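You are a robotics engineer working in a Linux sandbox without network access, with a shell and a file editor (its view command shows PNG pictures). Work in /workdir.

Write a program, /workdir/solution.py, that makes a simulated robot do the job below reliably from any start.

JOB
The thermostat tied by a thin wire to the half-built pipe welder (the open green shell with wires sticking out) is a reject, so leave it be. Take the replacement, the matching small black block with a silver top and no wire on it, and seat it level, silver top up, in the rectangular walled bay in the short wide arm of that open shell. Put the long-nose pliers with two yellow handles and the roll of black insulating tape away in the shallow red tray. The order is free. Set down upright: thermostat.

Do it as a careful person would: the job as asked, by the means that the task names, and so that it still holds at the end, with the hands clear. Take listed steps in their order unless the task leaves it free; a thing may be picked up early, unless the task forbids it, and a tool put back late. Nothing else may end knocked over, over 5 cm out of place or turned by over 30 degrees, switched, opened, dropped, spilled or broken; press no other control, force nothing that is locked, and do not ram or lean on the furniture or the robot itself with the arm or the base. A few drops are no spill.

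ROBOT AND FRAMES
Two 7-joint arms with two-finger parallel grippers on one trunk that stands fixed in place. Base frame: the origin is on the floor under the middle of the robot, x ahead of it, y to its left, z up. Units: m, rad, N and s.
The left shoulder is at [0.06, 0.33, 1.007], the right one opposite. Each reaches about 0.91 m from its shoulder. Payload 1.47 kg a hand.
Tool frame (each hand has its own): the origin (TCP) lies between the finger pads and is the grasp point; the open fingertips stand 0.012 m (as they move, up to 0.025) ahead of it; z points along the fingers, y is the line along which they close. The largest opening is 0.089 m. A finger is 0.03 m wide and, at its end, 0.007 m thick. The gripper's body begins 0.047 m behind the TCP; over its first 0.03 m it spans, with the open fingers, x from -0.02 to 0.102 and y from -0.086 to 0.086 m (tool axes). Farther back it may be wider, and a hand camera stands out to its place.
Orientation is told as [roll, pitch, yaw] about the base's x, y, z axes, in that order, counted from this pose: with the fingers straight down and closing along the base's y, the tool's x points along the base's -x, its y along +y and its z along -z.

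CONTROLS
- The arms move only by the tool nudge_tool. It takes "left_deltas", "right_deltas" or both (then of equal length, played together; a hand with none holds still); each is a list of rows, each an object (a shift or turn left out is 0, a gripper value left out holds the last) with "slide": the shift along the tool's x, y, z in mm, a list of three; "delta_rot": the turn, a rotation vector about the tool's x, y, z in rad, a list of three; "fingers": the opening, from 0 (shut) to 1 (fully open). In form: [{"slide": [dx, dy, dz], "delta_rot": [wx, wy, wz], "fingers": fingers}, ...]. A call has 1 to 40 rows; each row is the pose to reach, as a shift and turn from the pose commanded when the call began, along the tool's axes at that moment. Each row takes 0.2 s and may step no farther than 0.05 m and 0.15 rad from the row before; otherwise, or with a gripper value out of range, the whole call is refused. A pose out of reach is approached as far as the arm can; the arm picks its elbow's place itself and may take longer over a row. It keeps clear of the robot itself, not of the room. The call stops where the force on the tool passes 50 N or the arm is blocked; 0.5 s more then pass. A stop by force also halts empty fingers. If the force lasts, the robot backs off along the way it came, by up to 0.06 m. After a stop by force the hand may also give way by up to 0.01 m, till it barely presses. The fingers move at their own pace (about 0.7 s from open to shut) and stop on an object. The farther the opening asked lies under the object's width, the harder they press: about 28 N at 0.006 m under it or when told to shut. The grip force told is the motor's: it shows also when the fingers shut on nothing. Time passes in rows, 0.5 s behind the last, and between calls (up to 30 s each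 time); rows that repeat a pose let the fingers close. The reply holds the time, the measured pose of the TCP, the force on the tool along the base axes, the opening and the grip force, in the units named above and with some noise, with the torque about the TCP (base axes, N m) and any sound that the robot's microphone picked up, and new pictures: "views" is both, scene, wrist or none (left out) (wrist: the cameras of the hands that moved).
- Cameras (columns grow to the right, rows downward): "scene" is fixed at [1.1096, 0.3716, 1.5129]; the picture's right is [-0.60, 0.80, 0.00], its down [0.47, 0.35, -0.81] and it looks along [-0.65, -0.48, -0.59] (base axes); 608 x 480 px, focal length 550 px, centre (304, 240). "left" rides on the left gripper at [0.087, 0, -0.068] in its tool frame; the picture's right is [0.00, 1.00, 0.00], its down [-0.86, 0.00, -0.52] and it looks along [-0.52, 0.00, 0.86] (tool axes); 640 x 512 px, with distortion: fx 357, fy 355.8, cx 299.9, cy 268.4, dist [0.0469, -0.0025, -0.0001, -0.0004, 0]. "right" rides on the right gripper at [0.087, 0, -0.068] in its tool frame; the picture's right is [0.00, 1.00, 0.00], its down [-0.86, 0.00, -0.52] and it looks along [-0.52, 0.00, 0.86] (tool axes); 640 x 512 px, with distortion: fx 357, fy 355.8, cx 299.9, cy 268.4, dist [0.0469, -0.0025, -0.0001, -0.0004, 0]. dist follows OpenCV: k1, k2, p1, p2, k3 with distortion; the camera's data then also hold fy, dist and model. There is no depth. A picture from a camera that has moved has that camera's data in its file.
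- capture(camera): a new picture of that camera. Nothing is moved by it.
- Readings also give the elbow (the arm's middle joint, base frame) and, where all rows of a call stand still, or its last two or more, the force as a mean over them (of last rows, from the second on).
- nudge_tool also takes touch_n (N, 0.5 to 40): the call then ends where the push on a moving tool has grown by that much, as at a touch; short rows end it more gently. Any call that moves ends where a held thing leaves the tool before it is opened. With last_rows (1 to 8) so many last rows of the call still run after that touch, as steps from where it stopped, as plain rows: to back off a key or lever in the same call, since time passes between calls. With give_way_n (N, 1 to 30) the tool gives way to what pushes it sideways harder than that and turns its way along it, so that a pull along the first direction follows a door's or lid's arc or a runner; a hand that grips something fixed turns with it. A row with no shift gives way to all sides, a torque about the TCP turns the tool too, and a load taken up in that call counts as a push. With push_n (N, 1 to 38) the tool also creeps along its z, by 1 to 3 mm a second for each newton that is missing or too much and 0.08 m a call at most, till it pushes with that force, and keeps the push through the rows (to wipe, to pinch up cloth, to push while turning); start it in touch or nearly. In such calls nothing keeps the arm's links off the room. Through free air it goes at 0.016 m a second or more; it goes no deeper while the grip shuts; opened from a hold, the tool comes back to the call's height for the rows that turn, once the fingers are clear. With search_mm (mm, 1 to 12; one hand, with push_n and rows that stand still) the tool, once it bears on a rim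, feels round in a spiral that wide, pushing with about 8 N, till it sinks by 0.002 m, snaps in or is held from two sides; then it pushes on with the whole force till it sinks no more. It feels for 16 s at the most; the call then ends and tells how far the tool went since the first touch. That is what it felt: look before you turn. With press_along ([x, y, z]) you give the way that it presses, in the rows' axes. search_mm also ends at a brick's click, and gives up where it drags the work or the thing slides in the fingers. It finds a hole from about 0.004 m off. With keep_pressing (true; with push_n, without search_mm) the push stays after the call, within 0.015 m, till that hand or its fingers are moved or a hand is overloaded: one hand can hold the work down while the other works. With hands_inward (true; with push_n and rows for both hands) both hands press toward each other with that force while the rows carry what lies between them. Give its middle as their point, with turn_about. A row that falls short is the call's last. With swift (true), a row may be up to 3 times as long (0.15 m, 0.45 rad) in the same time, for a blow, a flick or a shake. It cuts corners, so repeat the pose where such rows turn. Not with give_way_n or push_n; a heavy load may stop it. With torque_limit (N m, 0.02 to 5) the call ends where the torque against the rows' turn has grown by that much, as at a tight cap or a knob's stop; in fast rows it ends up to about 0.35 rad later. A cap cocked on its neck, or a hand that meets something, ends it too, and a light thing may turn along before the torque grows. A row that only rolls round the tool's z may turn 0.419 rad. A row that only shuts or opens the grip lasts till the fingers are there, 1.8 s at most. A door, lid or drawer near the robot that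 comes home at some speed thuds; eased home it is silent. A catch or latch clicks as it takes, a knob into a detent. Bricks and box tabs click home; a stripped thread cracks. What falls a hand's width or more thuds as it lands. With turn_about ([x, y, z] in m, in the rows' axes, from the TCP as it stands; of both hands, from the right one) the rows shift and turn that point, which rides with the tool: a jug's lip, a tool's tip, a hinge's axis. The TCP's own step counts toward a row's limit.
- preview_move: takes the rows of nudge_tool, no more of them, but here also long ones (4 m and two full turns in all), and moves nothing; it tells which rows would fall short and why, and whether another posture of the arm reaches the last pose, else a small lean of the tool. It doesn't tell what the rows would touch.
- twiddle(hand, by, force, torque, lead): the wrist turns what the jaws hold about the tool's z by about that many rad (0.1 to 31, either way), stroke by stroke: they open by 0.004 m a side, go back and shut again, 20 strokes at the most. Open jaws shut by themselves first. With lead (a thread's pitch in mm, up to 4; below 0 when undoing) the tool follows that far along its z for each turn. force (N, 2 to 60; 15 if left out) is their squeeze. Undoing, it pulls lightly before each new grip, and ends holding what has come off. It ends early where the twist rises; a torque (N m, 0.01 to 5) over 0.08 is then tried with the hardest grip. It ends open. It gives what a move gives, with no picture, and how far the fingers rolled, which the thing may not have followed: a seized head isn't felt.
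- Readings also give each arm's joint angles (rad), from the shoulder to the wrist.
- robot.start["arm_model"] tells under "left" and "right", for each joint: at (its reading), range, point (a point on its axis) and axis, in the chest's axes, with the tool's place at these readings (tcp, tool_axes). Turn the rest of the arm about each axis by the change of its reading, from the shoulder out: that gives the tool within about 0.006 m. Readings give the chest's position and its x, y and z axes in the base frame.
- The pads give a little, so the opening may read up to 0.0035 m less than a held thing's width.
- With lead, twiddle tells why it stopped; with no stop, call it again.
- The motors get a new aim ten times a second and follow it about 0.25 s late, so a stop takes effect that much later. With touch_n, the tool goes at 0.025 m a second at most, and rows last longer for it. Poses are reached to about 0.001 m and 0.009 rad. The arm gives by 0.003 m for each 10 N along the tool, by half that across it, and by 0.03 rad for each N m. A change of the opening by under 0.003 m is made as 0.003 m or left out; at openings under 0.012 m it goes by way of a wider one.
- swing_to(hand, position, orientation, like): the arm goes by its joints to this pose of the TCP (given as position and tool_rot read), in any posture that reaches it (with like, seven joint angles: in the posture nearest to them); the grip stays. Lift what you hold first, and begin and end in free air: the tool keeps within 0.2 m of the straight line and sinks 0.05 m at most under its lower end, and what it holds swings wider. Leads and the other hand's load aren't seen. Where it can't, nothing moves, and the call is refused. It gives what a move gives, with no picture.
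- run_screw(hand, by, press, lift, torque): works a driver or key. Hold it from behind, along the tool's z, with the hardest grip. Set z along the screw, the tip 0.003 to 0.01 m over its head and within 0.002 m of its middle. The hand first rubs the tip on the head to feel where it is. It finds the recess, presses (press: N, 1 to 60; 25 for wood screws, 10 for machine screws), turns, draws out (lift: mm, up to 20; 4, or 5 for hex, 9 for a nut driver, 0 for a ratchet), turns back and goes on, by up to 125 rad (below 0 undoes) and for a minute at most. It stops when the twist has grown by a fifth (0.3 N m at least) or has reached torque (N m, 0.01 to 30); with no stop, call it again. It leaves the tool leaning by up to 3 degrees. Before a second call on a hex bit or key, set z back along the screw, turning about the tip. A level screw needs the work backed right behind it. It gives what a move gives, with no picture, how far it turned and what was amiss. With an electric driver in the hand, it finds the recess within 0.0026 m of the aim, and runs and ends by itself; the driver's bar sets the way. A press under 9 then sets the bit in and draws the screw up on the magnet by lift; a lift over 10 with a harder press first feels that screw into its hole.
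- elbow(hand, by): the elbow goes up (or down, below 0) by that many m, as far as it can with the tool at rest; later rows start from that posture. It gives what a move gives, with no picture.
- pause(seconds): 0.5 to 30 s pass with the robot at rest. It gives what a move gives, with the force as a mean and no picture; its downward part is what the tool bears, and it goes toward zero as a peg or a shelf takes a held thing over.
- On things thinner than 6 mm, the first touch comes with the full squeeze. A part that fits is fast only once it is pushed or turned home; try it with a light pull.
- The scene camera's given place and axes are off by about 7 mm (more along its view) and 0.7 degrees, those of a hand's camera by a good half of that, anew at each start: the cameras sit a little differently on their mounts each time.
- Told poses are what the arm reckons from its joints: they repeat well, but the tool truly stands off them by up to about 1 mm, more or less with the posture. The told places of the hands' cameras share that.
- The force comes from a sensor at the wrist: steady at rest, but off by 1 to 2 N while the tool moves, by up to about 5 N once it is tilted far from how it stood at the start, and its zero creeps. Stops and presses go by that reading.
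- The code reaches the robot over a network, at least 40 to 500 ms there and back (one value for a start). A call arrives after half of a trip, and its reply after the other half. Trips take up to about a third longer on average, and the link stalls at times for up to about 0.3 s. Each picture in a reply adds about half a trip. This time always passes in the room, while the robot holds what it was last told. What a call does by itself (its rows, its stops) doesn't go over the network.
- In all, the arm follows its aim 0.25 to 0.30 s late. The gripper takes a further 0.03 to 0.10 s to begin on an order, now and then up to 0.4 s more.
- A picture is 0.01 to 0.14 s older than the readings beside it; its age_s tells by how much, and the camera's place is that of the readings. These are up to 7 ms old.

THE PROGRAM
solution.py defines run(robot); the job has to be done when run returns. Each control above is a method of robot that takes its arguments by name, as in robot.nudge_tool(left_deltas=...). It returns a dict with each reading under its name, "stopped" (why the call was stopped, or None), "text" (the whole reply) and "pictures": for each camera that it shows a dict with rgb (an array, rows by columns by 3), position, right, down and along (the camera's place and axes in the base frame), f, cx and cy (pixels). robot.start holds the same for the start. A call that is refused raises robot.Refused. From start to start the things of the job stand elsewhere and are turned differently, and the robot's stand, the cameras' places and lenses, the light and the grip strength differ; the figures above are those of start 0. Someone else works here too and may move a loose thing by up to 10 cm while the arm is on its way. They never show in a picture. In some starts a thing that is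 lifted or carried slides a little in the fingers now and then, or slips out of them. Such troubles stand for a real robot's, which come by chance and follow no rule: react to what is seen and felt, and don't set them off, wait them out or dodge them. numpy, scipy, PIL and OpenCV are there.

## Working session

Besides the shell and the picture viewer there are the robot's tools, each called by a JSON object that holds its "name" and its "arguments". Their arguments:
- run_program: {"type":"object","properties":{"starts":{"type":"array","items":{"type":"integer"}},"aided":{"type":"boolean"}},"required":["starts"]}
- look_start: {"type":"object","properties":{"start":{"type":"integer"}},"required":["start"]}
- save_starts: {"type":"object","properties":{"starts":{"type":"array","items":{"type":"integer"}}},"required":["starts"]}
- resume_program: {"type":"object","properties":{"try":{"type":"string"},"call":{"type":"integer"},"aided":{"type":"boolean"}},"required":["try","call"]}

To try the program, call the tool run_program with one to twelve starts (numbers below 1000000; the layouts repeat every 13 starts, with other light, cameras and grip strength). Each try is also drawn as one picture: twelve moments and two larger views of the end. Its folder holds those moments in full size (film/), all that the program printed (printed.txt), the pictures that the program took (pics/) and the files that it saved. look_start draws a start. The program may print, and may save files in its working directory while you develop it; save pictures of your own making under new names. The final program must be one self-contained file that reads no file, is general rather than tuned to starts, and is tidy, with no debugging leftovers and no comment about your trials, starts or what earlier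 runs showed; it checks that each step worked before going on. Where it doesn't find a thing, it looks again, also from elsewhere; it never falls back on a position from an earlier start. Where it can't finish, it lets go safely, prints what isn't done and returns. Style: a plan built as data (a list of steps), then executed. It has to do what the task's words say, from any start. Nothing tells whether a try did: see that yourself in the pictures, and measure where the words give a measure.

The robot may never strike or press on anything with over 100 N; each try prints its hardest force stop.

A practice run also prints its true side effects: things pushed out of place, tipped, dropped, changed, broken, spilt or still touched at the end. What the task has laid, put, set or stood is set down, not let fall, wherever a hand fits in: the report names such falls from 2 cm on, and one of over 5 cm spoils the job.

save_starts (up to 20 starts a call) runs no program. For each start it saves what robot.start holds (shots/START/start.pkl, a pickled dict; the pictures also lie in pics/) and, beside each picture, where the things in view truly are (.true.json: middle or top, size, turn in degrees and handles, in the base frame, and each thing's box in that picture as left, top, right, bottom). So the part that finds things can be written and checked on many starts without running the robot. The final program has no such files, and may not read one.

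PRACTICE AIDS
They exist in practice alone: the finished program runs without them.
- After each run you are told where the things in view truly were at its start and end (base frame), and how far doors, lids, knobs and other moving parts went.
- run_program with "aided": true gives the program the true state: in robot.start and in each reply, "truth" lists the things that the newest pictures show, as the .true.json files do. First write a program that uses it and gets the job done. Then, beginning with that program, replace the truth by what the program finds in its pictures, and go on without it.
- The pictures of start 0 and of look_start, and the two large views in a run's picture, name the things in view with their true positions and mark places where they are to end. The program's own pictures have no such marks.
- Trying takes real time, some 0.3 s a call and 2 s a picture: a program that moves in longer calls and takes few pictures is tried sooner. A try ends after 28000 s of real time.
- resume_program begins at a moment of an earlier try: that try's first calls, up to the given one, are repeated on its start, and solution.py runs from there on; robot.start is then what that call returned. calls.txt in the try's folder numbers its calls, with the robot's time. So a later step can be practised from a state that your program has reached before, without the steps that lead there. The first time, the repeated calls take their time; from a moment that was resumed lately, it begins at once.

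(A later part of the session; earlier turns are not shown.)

```bash
cd /workdir && cat src/30_things.py src/40_calibration.py
```

```text
# ---------------------------------------------------------------- the things (sizes in mm)

def box_outline(eye, half_x, half_y, low, top, corner, spacing):
    """The silhouette of a box from `eye`: the lower edge of the sides that face it."""
    edges = []
    for outward, depth, span in (((1, 0), half_x, half_y), ((0, 1), half_y, half_x)):
        for normal in (np.array(outward), -np.array(outward)):
            along = normal[::-1] * (span - corner)
            height = low if normal @ eye[:2] > depth else top
            edges.append(line((*(normal * depth - along), height), (*(normal * depth + along), height),
                              (*normal, 0), FALL, spacing))
    return np.vstack(edges)


def block(from_x, to_x, from_y, to_y):
    return [(from_x, from_y), (to_x, from_y), (to_x, to_y), (from_x, to_y), (from_x, from_y)]


def rectangle(half_x, half_y):
    return block(-half_x, half_x, -half_y, half_y)


def arc(radius, start=0.0, end=2 * np.pi):
    return [radius * bearing(angle)[:2] for angle in np.linspace(start, end, 25)]


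def mirrored(points):
    return [(x, -y) for x, y in points]


def flat(polyline, height=0):
    """A polyline in mm as points in m."""
    return np.c_[polyline, np.full(len(polyline), height)] * MM


def spaced(polyline, count):
    """Evenly spaced points along a polyline."""
    way = np.r_[0, np.cumsum(np.linalg.norm(np.diff(polyline, axis=0), axis=1))]
    stops = (np.arange(count) + 0.5) / count * way[-1]
    return np.array([np.interp(stops, way, column) for column in np.transpose(polyline)]).T


def thermostat_outline(eye):
    return np.vstack([box_outline(eye, 14.4, 11.3, 14.5, 17, 1.0, 1.2), circle(0, 0, 30, 2.4, STEP, 12)])


HELD_THERMOSTAT = np.vstack([
    line((14.2, -10, 16.8), (14.2, 10, 16.8), (1, 0, 0), RIDGE), circle(0, 0, 30.7, 2.5, FALL, 24),
    *[line((-14.4, side * 4, 17), (-14.4, side * 10, 17), (-1, 0, 0), STEP) for side in (1, -1)],
    *[line((-13, side * 11.3, 17), (13, side * 11.3, 17), (0, side, 0), FALL) for side in (1, -1)]])


def shell_outline(_):
    """Rims, ribs and bosses of the open shell; the origin lies under the middle of the bay."""
    along_x = [line((start, y, 21.8), (end, y, 21.8), (0, 1, 0), RIDGE)
               for start, end, y in ((-38, 3, 20.05), (-38, 7, -20.05))]
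    along_y = [line((x, start, z), (x, end, z), (1, 0, 0), RIDGE) for x, start, end, z in (
        (-42.1, -10, 10, 21.8), (54.7, -17, -5, 21.8), (12.2, -30, -60, 21.5), (44, -30, -60, 21.5),
        (13.7, -8, 12, 10.4), (-13.7, -8, 12, 10.4))]
    bosses = [circle(x, y, 21.3, 2.3, RIDGE, 10) for x, y in ((-36.2, 14.4), (-37.1, -14.5), (49.6, 0.1))]
    return np.vstack(along_x + along_y + bosses)


HANDLE = [(-28, 9.3), (-40, 12.5), (-50, 14.2), (-60, 15.3), (-70, 15.7), (-80, 15.6), (-90, 15), (-102, 13.5)]
PLIERS_SIDE = [(-108, 13), (-100, 18), (-90, 21.5), (-70, 23.5), (-50, 20.5), (-30, 14), (-22, 14), (-20, 9.5),
               (-3, 8.7), (20, 6), (60, 1.5)]
PLIERS_EDGE = PLIERS_SIDE + mirrored(PLIERS_SIDE)[::-1]


def pliers_outline(_, squeeze=0.0):
    """The yellow of the handles, each turned inward by `squeeze`; the origin lies under the pivot."""
    outer = [(-40, 16.6, 9.5), (-60, 18.7, 9.5), (-72, 19, 9.5), (-82, 18.5, 9.5), (-92, 17, 9), (-106, 13.5, 7)]
    inner = [(-29, 5.6, 7), (-40, 9, 7), (-50, 11.2, 7), (-62, 12.4, 7), (-72, 12.4, 7), (-82, 11.5, 7)]
    edges = np.vstack([line(a, b, (0, outward, 0), FALL, 3.5)[:-1]
                       for path, outward in ((outer, 1), (inner, -1)) for a, b in zip(path, path[1:])]
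                      + [line((-21.3, 5, 9), (-21.3, 11, 9), (1, 0, 0), FALL, 1.0),
                         line((-28, 13, 6), (-35, 16.2, 6), (0, 1, 0), FALL, 2.0)])
    edges[:, :9] = (edges[:, :9].reshape(-1, 3) @ turn(squeeze * UP).T).reshape(-1, 9)
    return np.vstack([edges, edges * ([1, -1, 1] * 3 + [1])])


def tape_outline(_):
    return circle(0, 0, 19, 19, RIDGE, 48)


def tray_outline(eye):
    return box_outline(eye, 65.8, 85.9, 1, 29, 8, 4.0)


@dataclass(eq=False)
class Kind:
    """How a thing looks, and what room it takes."""
    name: str
    period: float           # turn after which it looks the same; 0 for a round thing
    patches: list           # (colour, polyline) that make up its top view
    level: float            # height of that top view
    cell: float             # and its grain
    slack: tuple            # how far a match of the top view may be off: mm, rad
    outline: object         # eye -> edges for the fine fit
    channel: str            # in which channel those edges show
    contrast: float         # how strongly at least
    blend: float            # and over what width
    loose: tuple            # how far it may stand off the bench: m, rad
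    solids: list            # (polygon, height)
    held: object = None     # its edges as they show between the fingers


THERMOSTAT = Kind(
    name="thermostat", period=np.pi, level=17, cell=2.0, slack=(5, 1.5),
    patches=[("steel", rectangle(11, 8)), ("not steel", rectangle(20, 17)[:3]), ("not steel", rectangle(20, 17)[2:])],
    outline=thermostat_outline, channel="steel", contrast=8, blend=1.5, loose=(0.0005, 0.005),
    solids=[(rectangle(16.5, 11.3), 17), (arc(5), 30)], held=HELD_THERMOSTAT)
SHELL = Kind(
    name="shell", period=2 * np.pi, level=20, cell=4.0, slack=(16, 0.15),
    patches=[("green", [(-5, -14), (-36, -14), (-36, 26), (-5, 26)]), ("green", [(20, -30), (22, -135)]),
             ("green", [(38, -30), (36, -135)]), ("not green", [(-38, -33), (0, -33), (2, -130)]),
             ("not green", [(68, 20), (68, -33), (56, -130)]), ("not green", [(-54, -18), (-54, 25)]),
             ("not green", [(15, 42), (50, 42)])],
    outline=shell_outline, channel="green", contrast=4, blend=1.8, loose=(0.0005, 0.003),
    solids=[(block(-43, 11, -21, -19.3), 22), (block(-43, 5, 19.3, 38), 22), (block(-43, -41, -21, 21), 22),
            (block(11, 45, -150, -19.3), 26), (block(36, 57, -20, 20), 26), (block(3, 60, 23, 125), 42)])
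PLIERS = Kind(
    name="pliers", period=2 * np.pi, level=8, cell=2.5, slack=(10, 0.06),
    patches=[("yellow", HANDLE), ("yellow", mirrored(HANDLE)), ("not yellow", [(-45, 0), (-105, 0)]),
             ("not yellow", [(-15, 8), (10, 8), (10, -8), (-15, -8)]), ("steel", [(0, 0), (35, 0)])],
    outline=pliers_outline, channel="yellow", contrast=15, blend=3.0, loose=(0.0005, 0.008),
    solids=[(PLIERS_EDGE, 11)], held=pliers_outline(None, 0.122) + 0.002 * np.eye(10)[0])
TAPE = Kind(
    name="tape", period=0.0, level=19, cell=1.5, slack=(4, 0.0),
    patches=[(colour, arc(radius, k * np.pi / 2, (k + 1) * np.pi / 2))
             for k in range(4) for colour, radius in (("card", 19), ("black", 26))],
    outline=tape_outline, channel="grey", contrast=15, blend=3.0, loose=(0.001, 0.05),
    solids=[(arc(31), 19)], held=tape_outline(None))
TRAY = Kind(
    name="tray", period=np.pi, level=30, cell=4.0, slack=(10, 0.12),
    patches=[(colour, rectangle(65 + grow, 85 + grow)[k:k + 2])
             for k in range(4) for colour, grow in (("red", -8), ("not red", 14))],
    outline=tray_outline, channel="red", contrast=12, blend=4.0, loose=(0.004, 0.04),
    solids=[(wall, 30) for side in (1, -1)
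            for wall in (block(62 * side, 65 * side, -85, 85), block(-65, 65, 82 * side, 85 * side))])


# ---------------------------------------------------------------- finding things in a picture

class Grid:
    """A square raster over the bench."""

    def __init__(self, centre, half, cell):
        self.cell, self.count = cell, 2 * int(np.ceil(half / cell)) + 1
        self.corner = np.asarray(centre[:2]) - cell * (self.count // 2)

    def blank(self):
        return np.zeros((self.count, self.count), np.float32)

    def points(self, height):
        x, y = np.meshgrid(*(self.corner[:, None] + self.cell * np.arange(self.count)))
        return np.stack([x, y, np.full(x.shape, height)], axis=-1)

    def cells(self, points):
        return (points[..., :2] - self.corner) / self.cell

    def drawn(self, corners):
        """A polygon as a mask."""
        return cv2.fillPoly(self.blank(), [np.round(16 * self.cells(corners)).astype(np.int32)], 1, shift=4)


@dataclass(eq=False)
class Sighting:
    pose: np.ndarray
    likeness: float         # how well the colours match, 0 to 1
    support: float          # share of the outline that lies on edges

    @property
    def quality(self):
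        return self.likeness * self.support


def likely_places(view, kind, centre, radius, count):
    """The best matches of a thing's top view within `radius`: pairs of pose and likeness."""
    patches = [(colour, spaced(polyline, 10) / kind.cell) for colour, polyline in kind.patches]
    rim = int(max(np.linalg.norm(spots, axis=1).max() for _, spots in patches)) + 1
    grid = Grid(centre, radius + rim * kind.cell * MM, kind.cell * MM)
    points = grid.points(BENCH + kind.level * MM)
    pixels, size = view.pixels(points), grid.count - 2 * rim
    clear = sample(view.clear, pixels)
    maps = {colour: blur(clear * sample(view.colour(colour), pixels) + (1 - clear) * (0.7 if "not" in colour else 0.3), 0.5)
            for colour, _ in patches}
    yaws = np.linspace(0, kind.period, max(1, round(kind.period * rim / 2.5)), endpoint=False)
    scores = np.ones((len(yaws), size, size), np.float32)
    for score, yaw in zip(scores, yaws):
        for colour, spots in patches:
            offsets = np.round(spots @ turn(yaw * UP)[:2, :2].T).astype(int) + rim
            score *= sum(maps[colour][y:y + size, x:x + size] for x, y in offsets) / len(offsets)
    points = points[rim:-rim, rim:-rim]
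    best = scores.max(axis=0) ** (1 / len(patches)) * (np.linalg.norm(points[..., :2] - centre[:2], axis=-1) <= radius)
    places = []
    while len(places) < count and best.max() > max([0.45] + [likeness - 0.2 for _, likeness in places]):
        row, column = np.unravel_index(best.argmax(), best.shape)
        places.append((flat_pose(*points[row, column, :2], BENCH, yaws[scores[:, row, column].argmax()]), best[row, column]))
        cv2.circle(best, (int(column), int(row)), round(0.025 / grid.cell), 0, -1)
    return places


def shots_of(views, kind, where, origin=(0, 0, 0)):
    """For each view: the channel in which a thing shows, and its outline from there, counted from `origin`."""
    return [(view, view.channel(kind.channel), counted_from(kind.outline(moved(inverse(where), view.eye) / MM), origin))
            for view in views]


def counted_from(outline, origin):
    return outline - np.r_[origin, np.zeros(7)]


def rough_fits(shots, kind, poses):
    coarse = [(view, blur(image, 1.0), outline[::2]) for view, image, outline in shots]
    return ranked(coarse, poses, 3 * kind.contrast, kind.blend * MM)


def fine_fit(shots, kind, start, prior, spread, least=0.7):
    width = kind.blend * shots[0][0].scale(start[:3, 3])
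    reaches = np.round(np.geomspace(max(3, width), 2, 3)).astype(int)
    return fit_outline(shots, start, prior, spread, reaches, kind.contrast, max(1.5, width), least)


def fit_thing(view, kind, start, slack=None, least=0.7):
    """Fit a thing's outline near a pose in which it would rest; gives its pose and the support."""
    shots = shots_of([view], kind, start)
    (shift, swing), step = slack or kind.slack, min(kind.blend, 2.5) * 0.8 * MM
    count = int(np.ceil(swing * np.linalg.norm(shots[0][2][:, :2], axis=1).max() / step)) if kind.period else 0
    turns = np.outer(np.arange(-count, count + 1) * swing / max(count, 1), UP)
    start = rough_fits(shots, kind, poses_around(start, (shift * MM, shift * MM, 0), step, turns))[0]
    height, lean = kind.loose
    spread = (0.01, 0.01, height, lean, lean, 0.2 if kind.period else 1e-4)
    return fine_fit(shots_of([view], kind, start), kind, start, start, spread, least)


def fit_aslant(views, kind, level):
    """Fit a thing that may rest on something, at any slant; `level` is its pose as the first view suggests it."""
    middle = kind.outline(UP)[:, :3].mean(axis=0)
    centre, shots = level @ pose(middle), shots_of(views, kind, level, middle)
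    ray = views[0].eye - centre[:3, 3]
    best = np.array([shifted(centre, height * ray / ray[2]) for height in np.arange(-0.02, 0.04, 0.002)])
    spread = np.array([0.003, 0.003, 0.003, 0.25, 0.25, 0.2 if kind.period else 1e-4])
    random = np.random.default_rng(0)
    for share in np.geomspace(1, 0.15, 8):
        trials = nudged(random.choice(best, 2000), random.normal(size=(2000, 6)) * spread * share)
        best = rough_fits(shots, kind, np.vstack([best, trials]))[:30]
    shots = shots_of(views, kind, best[0] @ pose(-middle), middle)
    where, support = fine_fit(shots, kind, best[0], best[0], spread)
    return where @ pose(-middle), support


def fit_held(view, kind, expected, pads):
    """Fit a thing in the fingers, which may have slid down and turned about `pads` (in its own frame)."""
    shots, prior = [(view, view.channel(kind.channel), counted_from(kind.held, pads))], expected @ pose(pads)
    turns = np.outer(np.arange(-0.6, 0.61, 0.05), (0, 1, 0))
    slid = rough_fits(shots, kind, poses_around(prior @ pose(-0.01 * UP), (0, 0, 0.012), MM, turns))[0]
    fits = [fine_fit(shots, kind, start, prior, (0.0003, 0.0007, 0.005, 0.005, pitch, 0.02))
            for start, pitch in ((prior, 0.03), (slid, 0.15))]
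    where, support = fits[1] if fits[1][1] > fits[0][1] + 0.1 else fits[0]
    return where @ pose(-pads), support


def sightings(view, kind, centre, radius, count=3, resting=lambda where: where):
    """Everything like that thing within `radius` of `centre`, the best first."""
    found = []
    for start, likeness in likely_places(view, kind, np.asarray(centre), radius, count):
        where, support = fit_thing(view, kind, resting(start))
        found.append(Sighting(where, likeness, support))
    return sorted(found, key=lambda sighting: -sighting.quality)


def wire_strength(view, where):
    """How brightly the best thin line shows that leads away from a thermostat."""
    grey = np.log(view.channel("grey") + 8)
    ridges = blur(cv2.morphologyEx(grey, cv2.MORPH_TOPHAT, np.ones((5, 5), np.uint8)), 0.6)
    rays = np.array([bearing(angle) for angle in np.linspace(0, 2 * np.pi, 360, endpoint=False)])
    points = np.arange(0.022, 0.04, 0.0005)[:, None, None] * rays + 0.016 * UP
    best = np.full(len(rays), np.inf)
    for ring in sample(ridges, view.pixels(moved(where, points))):
        best = np.minimum(np.max([np.roll(best, step) for step in (-1, 0, 1)], axis=0), ring)
    return best.max()


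# ---------------------------------------------------------------- where a hand camera really sits

def finger_outline(opening):
    """The edges of both dark fingers as their own camera sees them, in the tool frame."""
    tip, half, edges = fingertip(opening) / MM, opening / 2 / MM, []
    for side in (1, -1):
        for start, end, outward, spacing in (
                ((16.0, 3, -3.0), (16.0, 5.5, -3.0), (0, 0, 1), 0.35),
                ((10, 0, -2.45), (-10, 0, -2.45), (0, -1, 0), 1.5),
                ((-14, 0, -6), (-14, 0, -28), (0, -1, 0), 1.5),
                ((16.6, 6.8, -3), (16.6, 6.8, -11), (0, 1, 0), 1.0),
                ((8.6, 13.8, -13), (8.6, 13.8, -30), (0, 1, 0), 1.5),
                ((8.6, 9, -9.8), (8.6, 10.5, -9.8), (0, 0, 1), 0.35)):
            ends = (np.array([start, end]) + (0, half, tip)) * (1, side, 1)
            edges.append(line(*ends, np.multiply(outward, (1, side, 1)), RISE, spacing))
    return np.vstack(edges)


def camera_mount(picture, opening):
    """The camera's pose on the tool, found from the fingers in its picture; and the fit's support."""
    view, outline = View(picture, np.eye(4), bench_rgb=np.ones(3)), finger_outline(opening)
    image = view.channel("grey")
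    start = ranked([(view, blur(image, 1.5), outline)], poses_around(view.tool, (0.009,) * 3, 0.0012), 15, 0.0006)[0]
    seeming, support = fit_outline([(view, image, outline)], start, view.tool, [0.007] * 3 + [0.008] * 3, (6, 4, 3, 2), 6)
    return inverse(seeming) @ CAMERA_ON_TOOL, support
```

```bash
cd /workdir && cat src/50_hand.py src/60_planning.py
```

```text
# ---------------------------------------------------------------- moving a hand

FINGERS_DOWN = np.diag([1.0, -1.0, -1.0])
WRIST_BACK, WRIST_OFFSET, LONGEST_STRETCH = 0.247, 0.076, 0.638
SAFE_HEIGHT = BENCH + 0.10                  # an empty hand travels with its TCP this high or higher
SIGHT = np.array([-np.sin(0.3), 0, np.cos(0.3)])        # a ray of the hand camera well clear of the fingers


def tool_rotation(facing, lean=0.0):
    """Fingers down with the camera on the `facing` side, then swung toward that side by `lean`."""
    return turn(facing * UP) @ FINGERS_DOWN @ turn((0, lean, 0))


def facing_and_lean(rotation):
    """Splits a tool's turn into the side its camera is on and a tilt about a level axis."""
    axis = np.cross(-UP, rotation[:, 2])
    lean = unit(axis) * np.arctan2(np.linalg.norm(axis), -rotation[2, 2])
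    return heading(turn(-lean) @ rotation), lean


class Hand:
    def __init__(self, robot, side):
        self.robot, self.side, self.sign = robot, side, 1 if side == "left" else -1
        self.shoulder = np.array([0.06, 0.33 * self.sign, 1.007])
        self.rest = pose((0.40, 0.45 * self.sign, 1.08), tool_rotation(0.0))
        self.mount, self.mount_support, self.bench_rgb = CAMERA_ON_TOOL, 0.0, None
        self.read(robot.start)
        self.aim = self.tool

    def read(self, reply):
        rotation = Rotation.from_euler("xyz", reply[f"{self.side}_tool_rot"]).as_matrix() @ np.diag([-1, 1, -1])
        self.tool = pose(reply[f"{self.side}_position"], rotation)
        self.opening = reply[f"{self.side}_gripper_width"]
        self.holding = reply[f"{self.side}_gripper_force"] > 5 and self.opening > 0.003
        self.roll = self.sign * reply[f"{self.side}_joint angles"][6]
        self.reply = reply

    def nudge(self, rows, **options):
        try:
            self.read(self.robot.nudge_tool(**{f"{self.side}_deltas": rows}, **options))
        except self.robot.Refused as refusal:
            raise Trouble(f"the {self.side} arm refused: {refusal}") from refusal

    def azimuth(self, point):
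        return np.arctan2(point[1] - self.shoulder[1], point[0] - self.shoulder[0])

    def strain(self, tools):
        """The cost of reaching these tool poses: infinite past the arm's length or the wrist's stop."""
        back = np.einsum("...ji,...j->...i", tools[..., :3, :3], self.shoulder - tools[..., :3, 3])
        stretch = np.hypot(back[..., 2] + WRIST_BACK, np.hypot(back[..., 0], back[..., 1]) - WRIST_OFFSET)
        roll = np.abs(np.arctan2(back[..., 1], -back[..., 0]))
        cost = 2 * ramp(stretch, 0.60, LONGEST_STRETCH) + 0.1 * roll ** 2
        return np.where((stretch < LONGEST_STRETCH) & (roll < 2.35), cost, np.inf)

    def between(self, start, goal, shares, roll=0.0):
        """Poses on the way from start to goal, turning the way round that the wrist allows."""
        ends = []
        for tool, near in ((start, roll), (goal, 0.0)):
            facing, lean = facing_and_lean(tool[:3, :3])
            middle = self.azimuth(tool[:3, 3]) + near
            ends.append(np.r_[tool[:3, 3], middle + wrapped(facing - middle), lean])
        return np.array([pose(point[:3], turn(point[4:]) @ tool_rotation(point[3]))
                         for point in ends[0] + np.outer(shares, ends[1] - ends[0])])

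    def rows(self, start, goal, pace, roll):
        """Poses of evenly spaced rows, at most `pace` apart and turning no faster than fits that."""
        step = difference(*self.between(start, goal, (0, 0.01), roll))
        count = int(100 * max(np.linalg.norm(step[:3]) / pace, np.linalg.norm(step[3:]) / min(0.13, 0.02 + 4 * pace))) + 1
        return list(self.between(start, goal, np.arange(1, count + 1) / count, roll))

    def move(self, *goals, pace=0.04, opening=None, touch=None, picture=False):
        """Go through the goals in straight lines. With `touch` (N), gives whether it met something."""
        path = self.rows(self.aim, goals[0], pace, self.roll)
        for start, goal in zip(goals, goals[1:]):
            path += self.rows(start, goal, pace, 0.0)
        path += path[-1:] if picture else []
        while path:
            part, path = path[:40], path[40:]
            steps = [difference(self.aim, tool) for tool in part]
            rows = [{"slide": (step[:3] / MM).tolist(), "delta_rot": step[3:].tolist()} for step in steps]
            if opening is not None:
                rows[0]["fingers"] = min(opening / FULL_OPENING, 1.0)
            options = {"touch_n": touch} if touch else {}
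            if picture and not path:
                options["views"] = "wrist"
            self.nudge(rows, **options)
            miss, stopped = difference(part[-1], self.tool), self.reply["stopped"]
            self.aim = self.tool
            if stopped and touch and "force" in stopped:
                return True
            if stopped or np.linalg.norm(miss[:3]) > 0.006:
                raise Trouble(f"the {self.side} arm {stopped or 'did not get there'}")
            self.aim = nudged(part[-1], 0.35 * miss)        # readings scatter around the pose commanded
        return False

    def grip(self, opening):
        self.nudge([{"fingers": min(opening / FULL_OPENING, 1.0)}])
        if self.reply["stopped"]:
            self.aim = self.tool

    def rise(self):
        """Take the hand straight up from among the things."""
        if self.aim[2, 3] < SAFE_HEIGHT - 0.02:
            self.move(shifted(self.aim, (SAFE_HEIGHT - 0.015 - self.aim[2, 3]) * UP), pace=0.015)

    def travel(self, goal, **options):
        """Take the empty hand up, across and down to a pose."""
        self.rise()
        drop = min(SAFE_HEIGHT, self.aim[2, 3]) - goal[2, 3]
        self.move(*([shifted(goal, drop * UP)] if drop > 0 else []), goal, **options)

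    def park(self):
        if apart(self.aim, self.rest) > 0.02:
            self.travel(self.rest)

    def view(self, fingers=False):
        """What the hand's camera shows now, with or without the part where the fingers are."""
        picture = self.reply["pictures"].get(self.side) or self.robot.capture(camera=self.side)["pictures"][self.side]
        view = View(picture, self.tool, self.mount, None if fingers else self.opening, self.bench_rgb)
        self.bench_rgb = view.bench_rgb
        return view

    def look(self, target, distance, lean=0.28):
        """Look at a point from about that far, as steeply from above as the arm allows."""
        for farther, more in product((0, 0.08, 0.2), np.arange(0, 0.6, 0.06)):
            rotation = tool_rotation(self.azimuth(target), lean + more)
            tool = pose(target - rotation @ (CAMERA_ON_TOOL[:3, 3] + (distance + farther) * SIGHT), rotation)
            if self.strain(tool) < 1.0:
                break
        else:
            raise Trouble(f"the {self.side} hand cannot look that far")
        self.travel(tool, opening=0.036, picture=True)
        if self.mount_support < 0.75:
            mount, support = camera_mount(self.reply["pictures"][self.side], self.opening)
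            if support > max(0.55, self.mount_support):
                self.mount, self.mount_support = mount, support
        return self.view()

    def look_aside(self, shift):
        """Look again after a shift to that side or the opposite one, whichever is nearer to the shoulder."""
        self.move(shifted(self.aim, np.copysign(1, shift @ (self.shoulder - self.aim[:3, 3])) * shift), picture=True)
        return self.view()


# ---------------------------------------------------------------- grasps, and the room they need

HOVER = 0.05                                # a grasp or place must be in reach this much higher, too
SMALLEST_GAP, EASY_GAP = 0.001, 0.006
RELEASE = 0.004                             # how much wider than a thing the fingers open to leave it


def gripper_points(opening):
    """Points on the fingers, just inside them, on their links and on the gripper's body, in the tool frame."""
    tip, half = fingertip(opening) / MM, opening / 2 / MM
    points = [(x, half + y, tip) for x in (-16, 0, 16) for y in (-3.5, 0, 3.5, 7)]
    points += [(x, half + y, tip - z) for x, y in ((-16, 0), (-16, 7), (-9, 14), (0, 10.5), (9, 14), (16, 7), (16, 0))
               for z in (9, 22, 36)]
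    points += [(x, half + y, tip - z) for x in (-14, 14) for y, z in ((28, 55), (44, 73))]
    points += [(-20, 0, -47), (-20, 45, -47), (102, 20, -47)]
    return np.vstack([points, np.multiply(points, (1, -1, 1))]) * MM


def tightness(gaps):
    return np.where(gaps < SMALLEST_GAP, np.inf, 8 * ramp(gaps, EASY_GAP, 0) ** 2)


def grown(mask, cells):
    return cv2.dilate(mask.astype(np.float32), np.ones((2 * cells + 1,) * 2, np.uint8))


def shrunk(mask, cells):
    return 1 - grown(1 - mask, cells)


@dataclass(eq=False)
class Grasp:
    tool: np.ndarray        # the tool's pose in the thing's frame
    pads: np.ndarray        # the point of the thing between the pads
    width: float            # of the thing there
    squeezed: float         # the opening while it is held
    opening: float          # the opening to come down with
    cost: float
    grounded: bool          # whether the fingertips have to feel for the bench first
    reserve: float          # how far the thing may slide down and still be held well


def grasp(x, facing, lean, low, middle, width, squeezed, play, cost):
    """A grasp (mm) with the fingers' lowest corner at `low` and the pads centred on (x, 0, middle)."""
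    sine, cosine, rise = abs(np.sin(lean)), np.cos(lean), middle - low
    rear = -16 * cosine - rise * sine / cosine
    front = min(-16 * cosine + rise * cosine / max(sine, 1e-6), 16 * cosine - (rise - 32 * sine) * sine / cosine)
    tips = ((x, 0, low + 16 * sine) - np.sign(lean) * (rear + front) / 2 * bearing(facing)) * MM
    rotation = tool_rotation(facing, lean)
    return Grasp(pose(tips - fingertip(squeezed * MM) * rotation[:, 2], rotation), np.array([x, 0, middle]) * MM,
                 width * MM, squeezed * MM, (width + 2 * play) * MM, cost + 14 * lean ** 2 + 4 / play,
                 low == 0, 0.6 * rise * MM)


GRASPS = {
    THERMOSTAT: [grasp(0, 0, 0, low, 15.5, 22.8, 22.8, play, cost)
                 for low, cost in ((6.5, 0), (10, 4)) for play in (3, 7)],
    TAPE: [grasp(0, 0, lean, low, (low + 19) / 2, 62, 62, play, cost)
           for lean in np.arange(0, 1.0, 0.11) for low, cost in ((3, 0), (8.5, 0.5)) for play in (3.5, 8)],
    PLIERS: [grasp(x, facing, lean, 0, 4.5, 47, 32, play, cost)
             for x, cost in ((-55, 0), (-62, 0), (-47, 0.5), (-72, 1), (-82, 3)) for facing in (0, np.pi)
             for lean in (-0.12, 0, 0.12, 0.24, 0.36, 0.48) for play in (3, 7)
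             if (x + 62) * lean * np.cos(facing) >= 0]}     # a raised edge of the pads would ride up the handles' bulge
ROUGH_GRASPS = {                            # good only for taking a thing to a better spot on the bench
    THERMOSTAT: [grasp(0, facing, lean, 4, 14, width, width, 5, 1)
                 for facing, width in ((0, 22.8), (np.pi / 2, 31)) for lean in (0, 0.2, 0.4, 0.6)]
    + [grasp(0, facing, 0, 21, 28, 6, 6, 5, 4) for facing in (0, np.pi / 4, np.pi / 2, -np.pi / 4)],     # by the stem
    TAPE: [],
    PLIERS: [grasp(x, facing, lean, 0, 4.5, 18, 17, play, 2)
             for x in (-4, 2) for facing in (0, np.pi) for lean in (-0.12, 0, 0.15, 0.3, 0.45) for play in (2, 5)]}
BODIES = {kind: flat(spaced(edge, 48)) for kind, edge in (
    (THERMOSTAT, rectangle(16.5, 11.3)), (TAPE, arc(31)),
    (PLIERS, PLIERS_SIDE[:-2] + [(62, 7), (62, -7)] + mirrored(PLIERS_SIDE[:-2])[::-1] + PLIERS_SIDE[:1]))}


def alike(kind, where):
    """All poses in which the thing lies just as it does at `where`."""
    yaws = np.arange(0, 2 * np.pi - 1e-6, kind.period or np.pi / 12)
    return where[..., None, :, :] @ np.array([flat_pose(0, 0, 0, yaw) for yaw in yaws])


class Surroundings:
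    """What a thing on its way has to keep clear of: the other known things, and what pictures show."""

    def __init__(self, known, kind, goal, views, misses):
        self.grid, self.solids, self.misses = Grid((known[kind] + known[goal])[:3, 3] / 2, 0.4, MM), [], misses
        own, shell, bare, clutter, welders = (self.grid.blank() for _ in range(5))
        for other, where in known.items():
            for polygon, height in other.solids:
                mask = self.grid.drawn(moved(where, flat(polygon, height / 2)))
                if other is kind:
                    own += mask
                else:
                    self.solids.append(self.layer(mask, moved(where, flat(polygon, height))[:, 2].max()))
                    shell += mask * (other is SHELL)
        for view in views:
            pixels = view.pixels(self.grid.points(BENCH + 0.004))
            clear = sample(view.clear, pixels) > 0.99
            empty = sample(np.maximum(view.colour("bench"), view.colour("red")), pixels) > 0.4
            bare, clutter = np.where(clear, empty, bare), np.where(clear, ~empty, clutter)
            pixels = view.pixels(self.grid.points(BENCH + 0.03))
            welders = np.where(sample(view.clear, pixels) > 0.99, sample(view.colour("green"), pixels), welders)
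        own = grown(own, 7) > 0
        self.solids.append(self.layer(grown(shrunk(welders * (grown(shell, 20) == 0), 8), 9), BENCH + 0.042))
        self.clutter = [self.layer(grown(shrunk(clutter * ~own, 1), 1), BENCH + 0.007)]
        self.not_bare = [self.layer(shrunk(1 - np.maximum(bare, own), 2), BENCH + 0.007)]

    @staticmethod
    def layer(mask, top):
        return cv2.distanceTransform((mask < 0.5).astype(np.uint8), cv2.DIST_L2, 5) * MM, top

    def gaps(self, layers, poses, points):
        """For each pose, how near its points come to those layers."""
        points = placed(poses, points)
        cells = np.round(self.grid.cells(points)).astype(int).clip(0, self.grid.count - 1)
        index = cells[..., 1] * self.grid.count + cells[..., 0]
        return np.min([np.hypot(distance.take(index), np.maximum(points[..., 2] - top, 0)).min(axis=-1)
                       for distance, top in layers], axis=0)

    def cost(self, poses, points):
        return tightness(self.gaps(self.solids, poses, points)) + 2 * ramp(self.gaps(self.clutter, poses, points), 0.003, 0)

    def hand_cost(self, hand, tools, opening):
        """The cost of having the tool at each of these poses."""
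        costs = hand.strain(pose(HOVER * UP) @ tools)
        fine = np.isfinite(costs)
        costs[fine] += self.cost(tools[fine], gripper_points(opening))
        return costs

    def clear_height(self, poses, points):
        """The height at which a thing passes over all that lies along these poses."""
        poses = poses.copy()
        for height in BENCH + np.arange(0.02, 0.07, 0.002):
            poses[:, 2, 3] = height
            if self.gaps(self.solids, poses, points).min() > 0.007:
                break
        return height


@dataclass(eq=False)
class Transfer:
    kind: Kind
    hand: Hand
    grasp: Grasp
    start: np.ndarray       # the thing's pose before
    place: np.ndarray       # and after
    goal: object
    room: Surroundings
    cost: float
    held: np.ndarray = None     # the thing's pose in the tool frame, once it is in the fingers


def best_transfer(hand, room, kind, grasps, goal, known):
    """The cheapest way for a hand to take a thing to the goal, or None."""
    starts, best = alike(kind, known[kind]), None
    picks = [(option.cost + 2 * room.misses[option] + room.hand_cost(hand, starts @ option.tool, option.opening), option)
             for option in grasps]
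    picks = sorted((pick for pick in picks if np.isfinite(pick[0].min())), key=lambda pick: pick[0].min())
    places, place_costs = goal.places(hand, room, kind, known) if picks else ([], [])
    for costs, option in picks if len(places) else []:
        hopeful = costs.min() + place_costs < (best.cost if best else np.inf)
        if hopeful.any():
            ends = alike(kind, places[hopeful])
            totals = costs.min() + place_costs[hopeful, None] + goal.hand_cost(hand, room, ends, option)
            if totals.min() < (best.cost if best else np.inf):
                place = ends.reshape(-1, 4, 4)[totals.argmin()]
                best = Transfer(kind, hand, option, starts[costs.argmin()], place, goal, room, totals.min())
    return best


# ---------------------------------------------------------------- where things go

class Goal:
    kind = None             # the thing that receives
    ledge = 0.0             # how far above the place the fingertips find something to rest on
    early = 0.008           # a touch no farther up than this counts as having arrived
    press = None            # how the fingers press a thing home

    def hand_cost(self, hand, room, places, option):
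        return room.hand_cost(hand, places @ option.tool, option.width + RELEASE)

    def fitting_grasps(self, hand, room, kind, known):
        """The grasps with which a thing can be put here, each with the cost of doing so."""
        places, costs = self.places(hand, room, kind, known)
        rated = [(option, np.min(costs[:, None] + self.hand_cost(hand, room, alike(kind, places), option), initial=np.inf))
                 for option in GRASPS[kind]]
        return [(option, option.cost + cost) for option, cost in rated if np.isfinite(cost)]

    def way_in(self, place, known):
        """The thing's poses on its way down to the place."""
        return [place @ pose(0.035 * UP), place @ pose(0.01 * UP)]


class Bay(Goal):
    """The thermostat's place in the shell."""
    kind, ledge, early = SHELL, 0.0084, 0.004
    press = grasp(0, 0, 0, 17, 25, 14, 14, 1, 0)        # a fingertip on either side of the stem
    SEAT = flat_pose(0, 0, 0.002, np.pi / 2)

    def places(self, hand, room, kind, known):
        return (known[SHELL] @ self.SEAT)[None], np.zeros(1)

    def way_in(self, place, known):
        """Come down beside the wire that crosses the bay and push it aside, just over the ribs."""
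        beside = known[SHELL][:3, :3] @ (-0.018, 0, 0)
        return [shifted(place, shift) for shift in (beside + 0.036 * UP, beside + 0.0135 * UP, 0.0135 * UP)]

    def holds(self, kind, known):
        inside = inverse(known[SHELL] @ self.SEAT) @ known[kind]
        return bool(np.all(np.abs(inside[:3, 3]) < (0.005, 0.0035, 0.004))
                    and tilt(inside) < 0.13 and abs(wrapped(heading(inside), np.pi)) < 0.2)


class Tray(Goal):
    """Places in the tray: the pliers lie corner to corner, the tape beside their jaws."""
    kind = TRAY
    FLOOR, INSIDE = 0.002, np.array([0.063, 0.083])

    def free_places(self, room, kind, known):
        if kind is PLIERS:
            yaws = [quarter + side * angle for quarter in (np.pi / 2, -np.pi / 2) for side in (1, -1)
                    for angle in np.radians(np.arange(25, 38, 2))]
            middle, spans, step = pose((0.024, 0, 0)), (0.018, 0.006, 0), 0.0015
        else:
            yaws, middle, spans, step = [0.0], np.eye(4), (0.028, 0.048, 0), 0.002
        places = poses_around(known[TRAY] @ pose(self.FLOOR * UP), spans, step, np.outer(yaws, UP)) @ middle
        inside = np.abs(placed(inverse(known[TRAY]) @ places, BODIES[kind])[..., :2]) < self.INSIDE
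        places = places[inside.all(axis=(1, 2))]
        costs = room.cost(places, BODIES[kind])
        return places[np.isfinite(costs)], costs[np.isfinite(costs)]

    def crowding(self, hand, room, tapes, known):
        """The cost of laying the pliers down afterwards, with the tape at each of these poses."""
        places, costs = self.free_places(room, PLIERS, known)
        options = [option for option in GRASPS[PLIERS][::2] if np.isfinite(hand.strain(known[PLIERS] @ option.tool))]
        best = np.full(len(tapes), 40.0)
        if options and len(places):
            totals = costs + np.array([option.cost + self.hand_cost(hand, room, places, option) for option in options])
            for place, cost, choice in zip(places, totals.min(axis=0), totals.argmin(axis=0)):
                if np.isfinite(cost):
                    fingers = moved(options[choice].tool, gripper_points(options[choice].width + RELEASE))
                    taken = moved(place, np.vstack([BODIES[PLIERS], fingers[fingers[:, 2] < 0.022]]))
                    gaps = np.linalg.norm(tapes[:, None, :2, 3] - taken[:, :2], axis=-1).min(axis=1) - 0.032
                    best = np.minimum(best, cost + tightness(gaps))
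        return best

    def places(self, hand, room, kind, known):
        places, costs = self.free_places(room, kind, known)
        if kind is TAPE and PLIERS in known and not self.holds(PLIERS, known):
            costs = costs + self.crowding(hand, room, places, known)
        order = np.argsort(costs)[:300]
        return places[order], costs[order]

    def holds(self, kind, known):
        points = moved(inverse(known[TRAY]) @ known[kind], flat(kind.solids[0][0]))
        return bool(np.all(np.abs(points[:, :2]) < self.INSIDE + 0.003) and points[:, 2].max() < 0.015)


class Bench(Goal):
    """A free spot nearby at which the hand `taker` gets one of the rated `grasps` on the thing.

    The bench surely extends between the points in `ground`, where things were seen to lie.
    """

    def __init__(self, taker, grasps, ground):
        self.taker, self.grasps, self.ground = taker, grasps, cv2.convexHull(np.float32(ground)[:, :2] / MM)

    def places(self, hand, room, kind, known):
        here = on_bench(known[kind])
        places = poses_around(here, (0.16, 0.16, 0), 0.008)
        places = places[[cv2.pointPolygonTest(self.ground, place[:2, 3] / MM, True) > -10 for place in places]]
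        places = places[room.gaps(room.solids + room.not_bare, places, BODIES[kind]) > 0.003]
        costs = np.min([cost + room.hand_cost(self.taker, alike(kind, places) @ option.tool, option.opening)
                        for option, cost in self.grasps], axis=(0, 2))
        return places, costs + 20 * np.linalg.norm(places[:, :3, 3] - here[:3, 3], axis=1)
```

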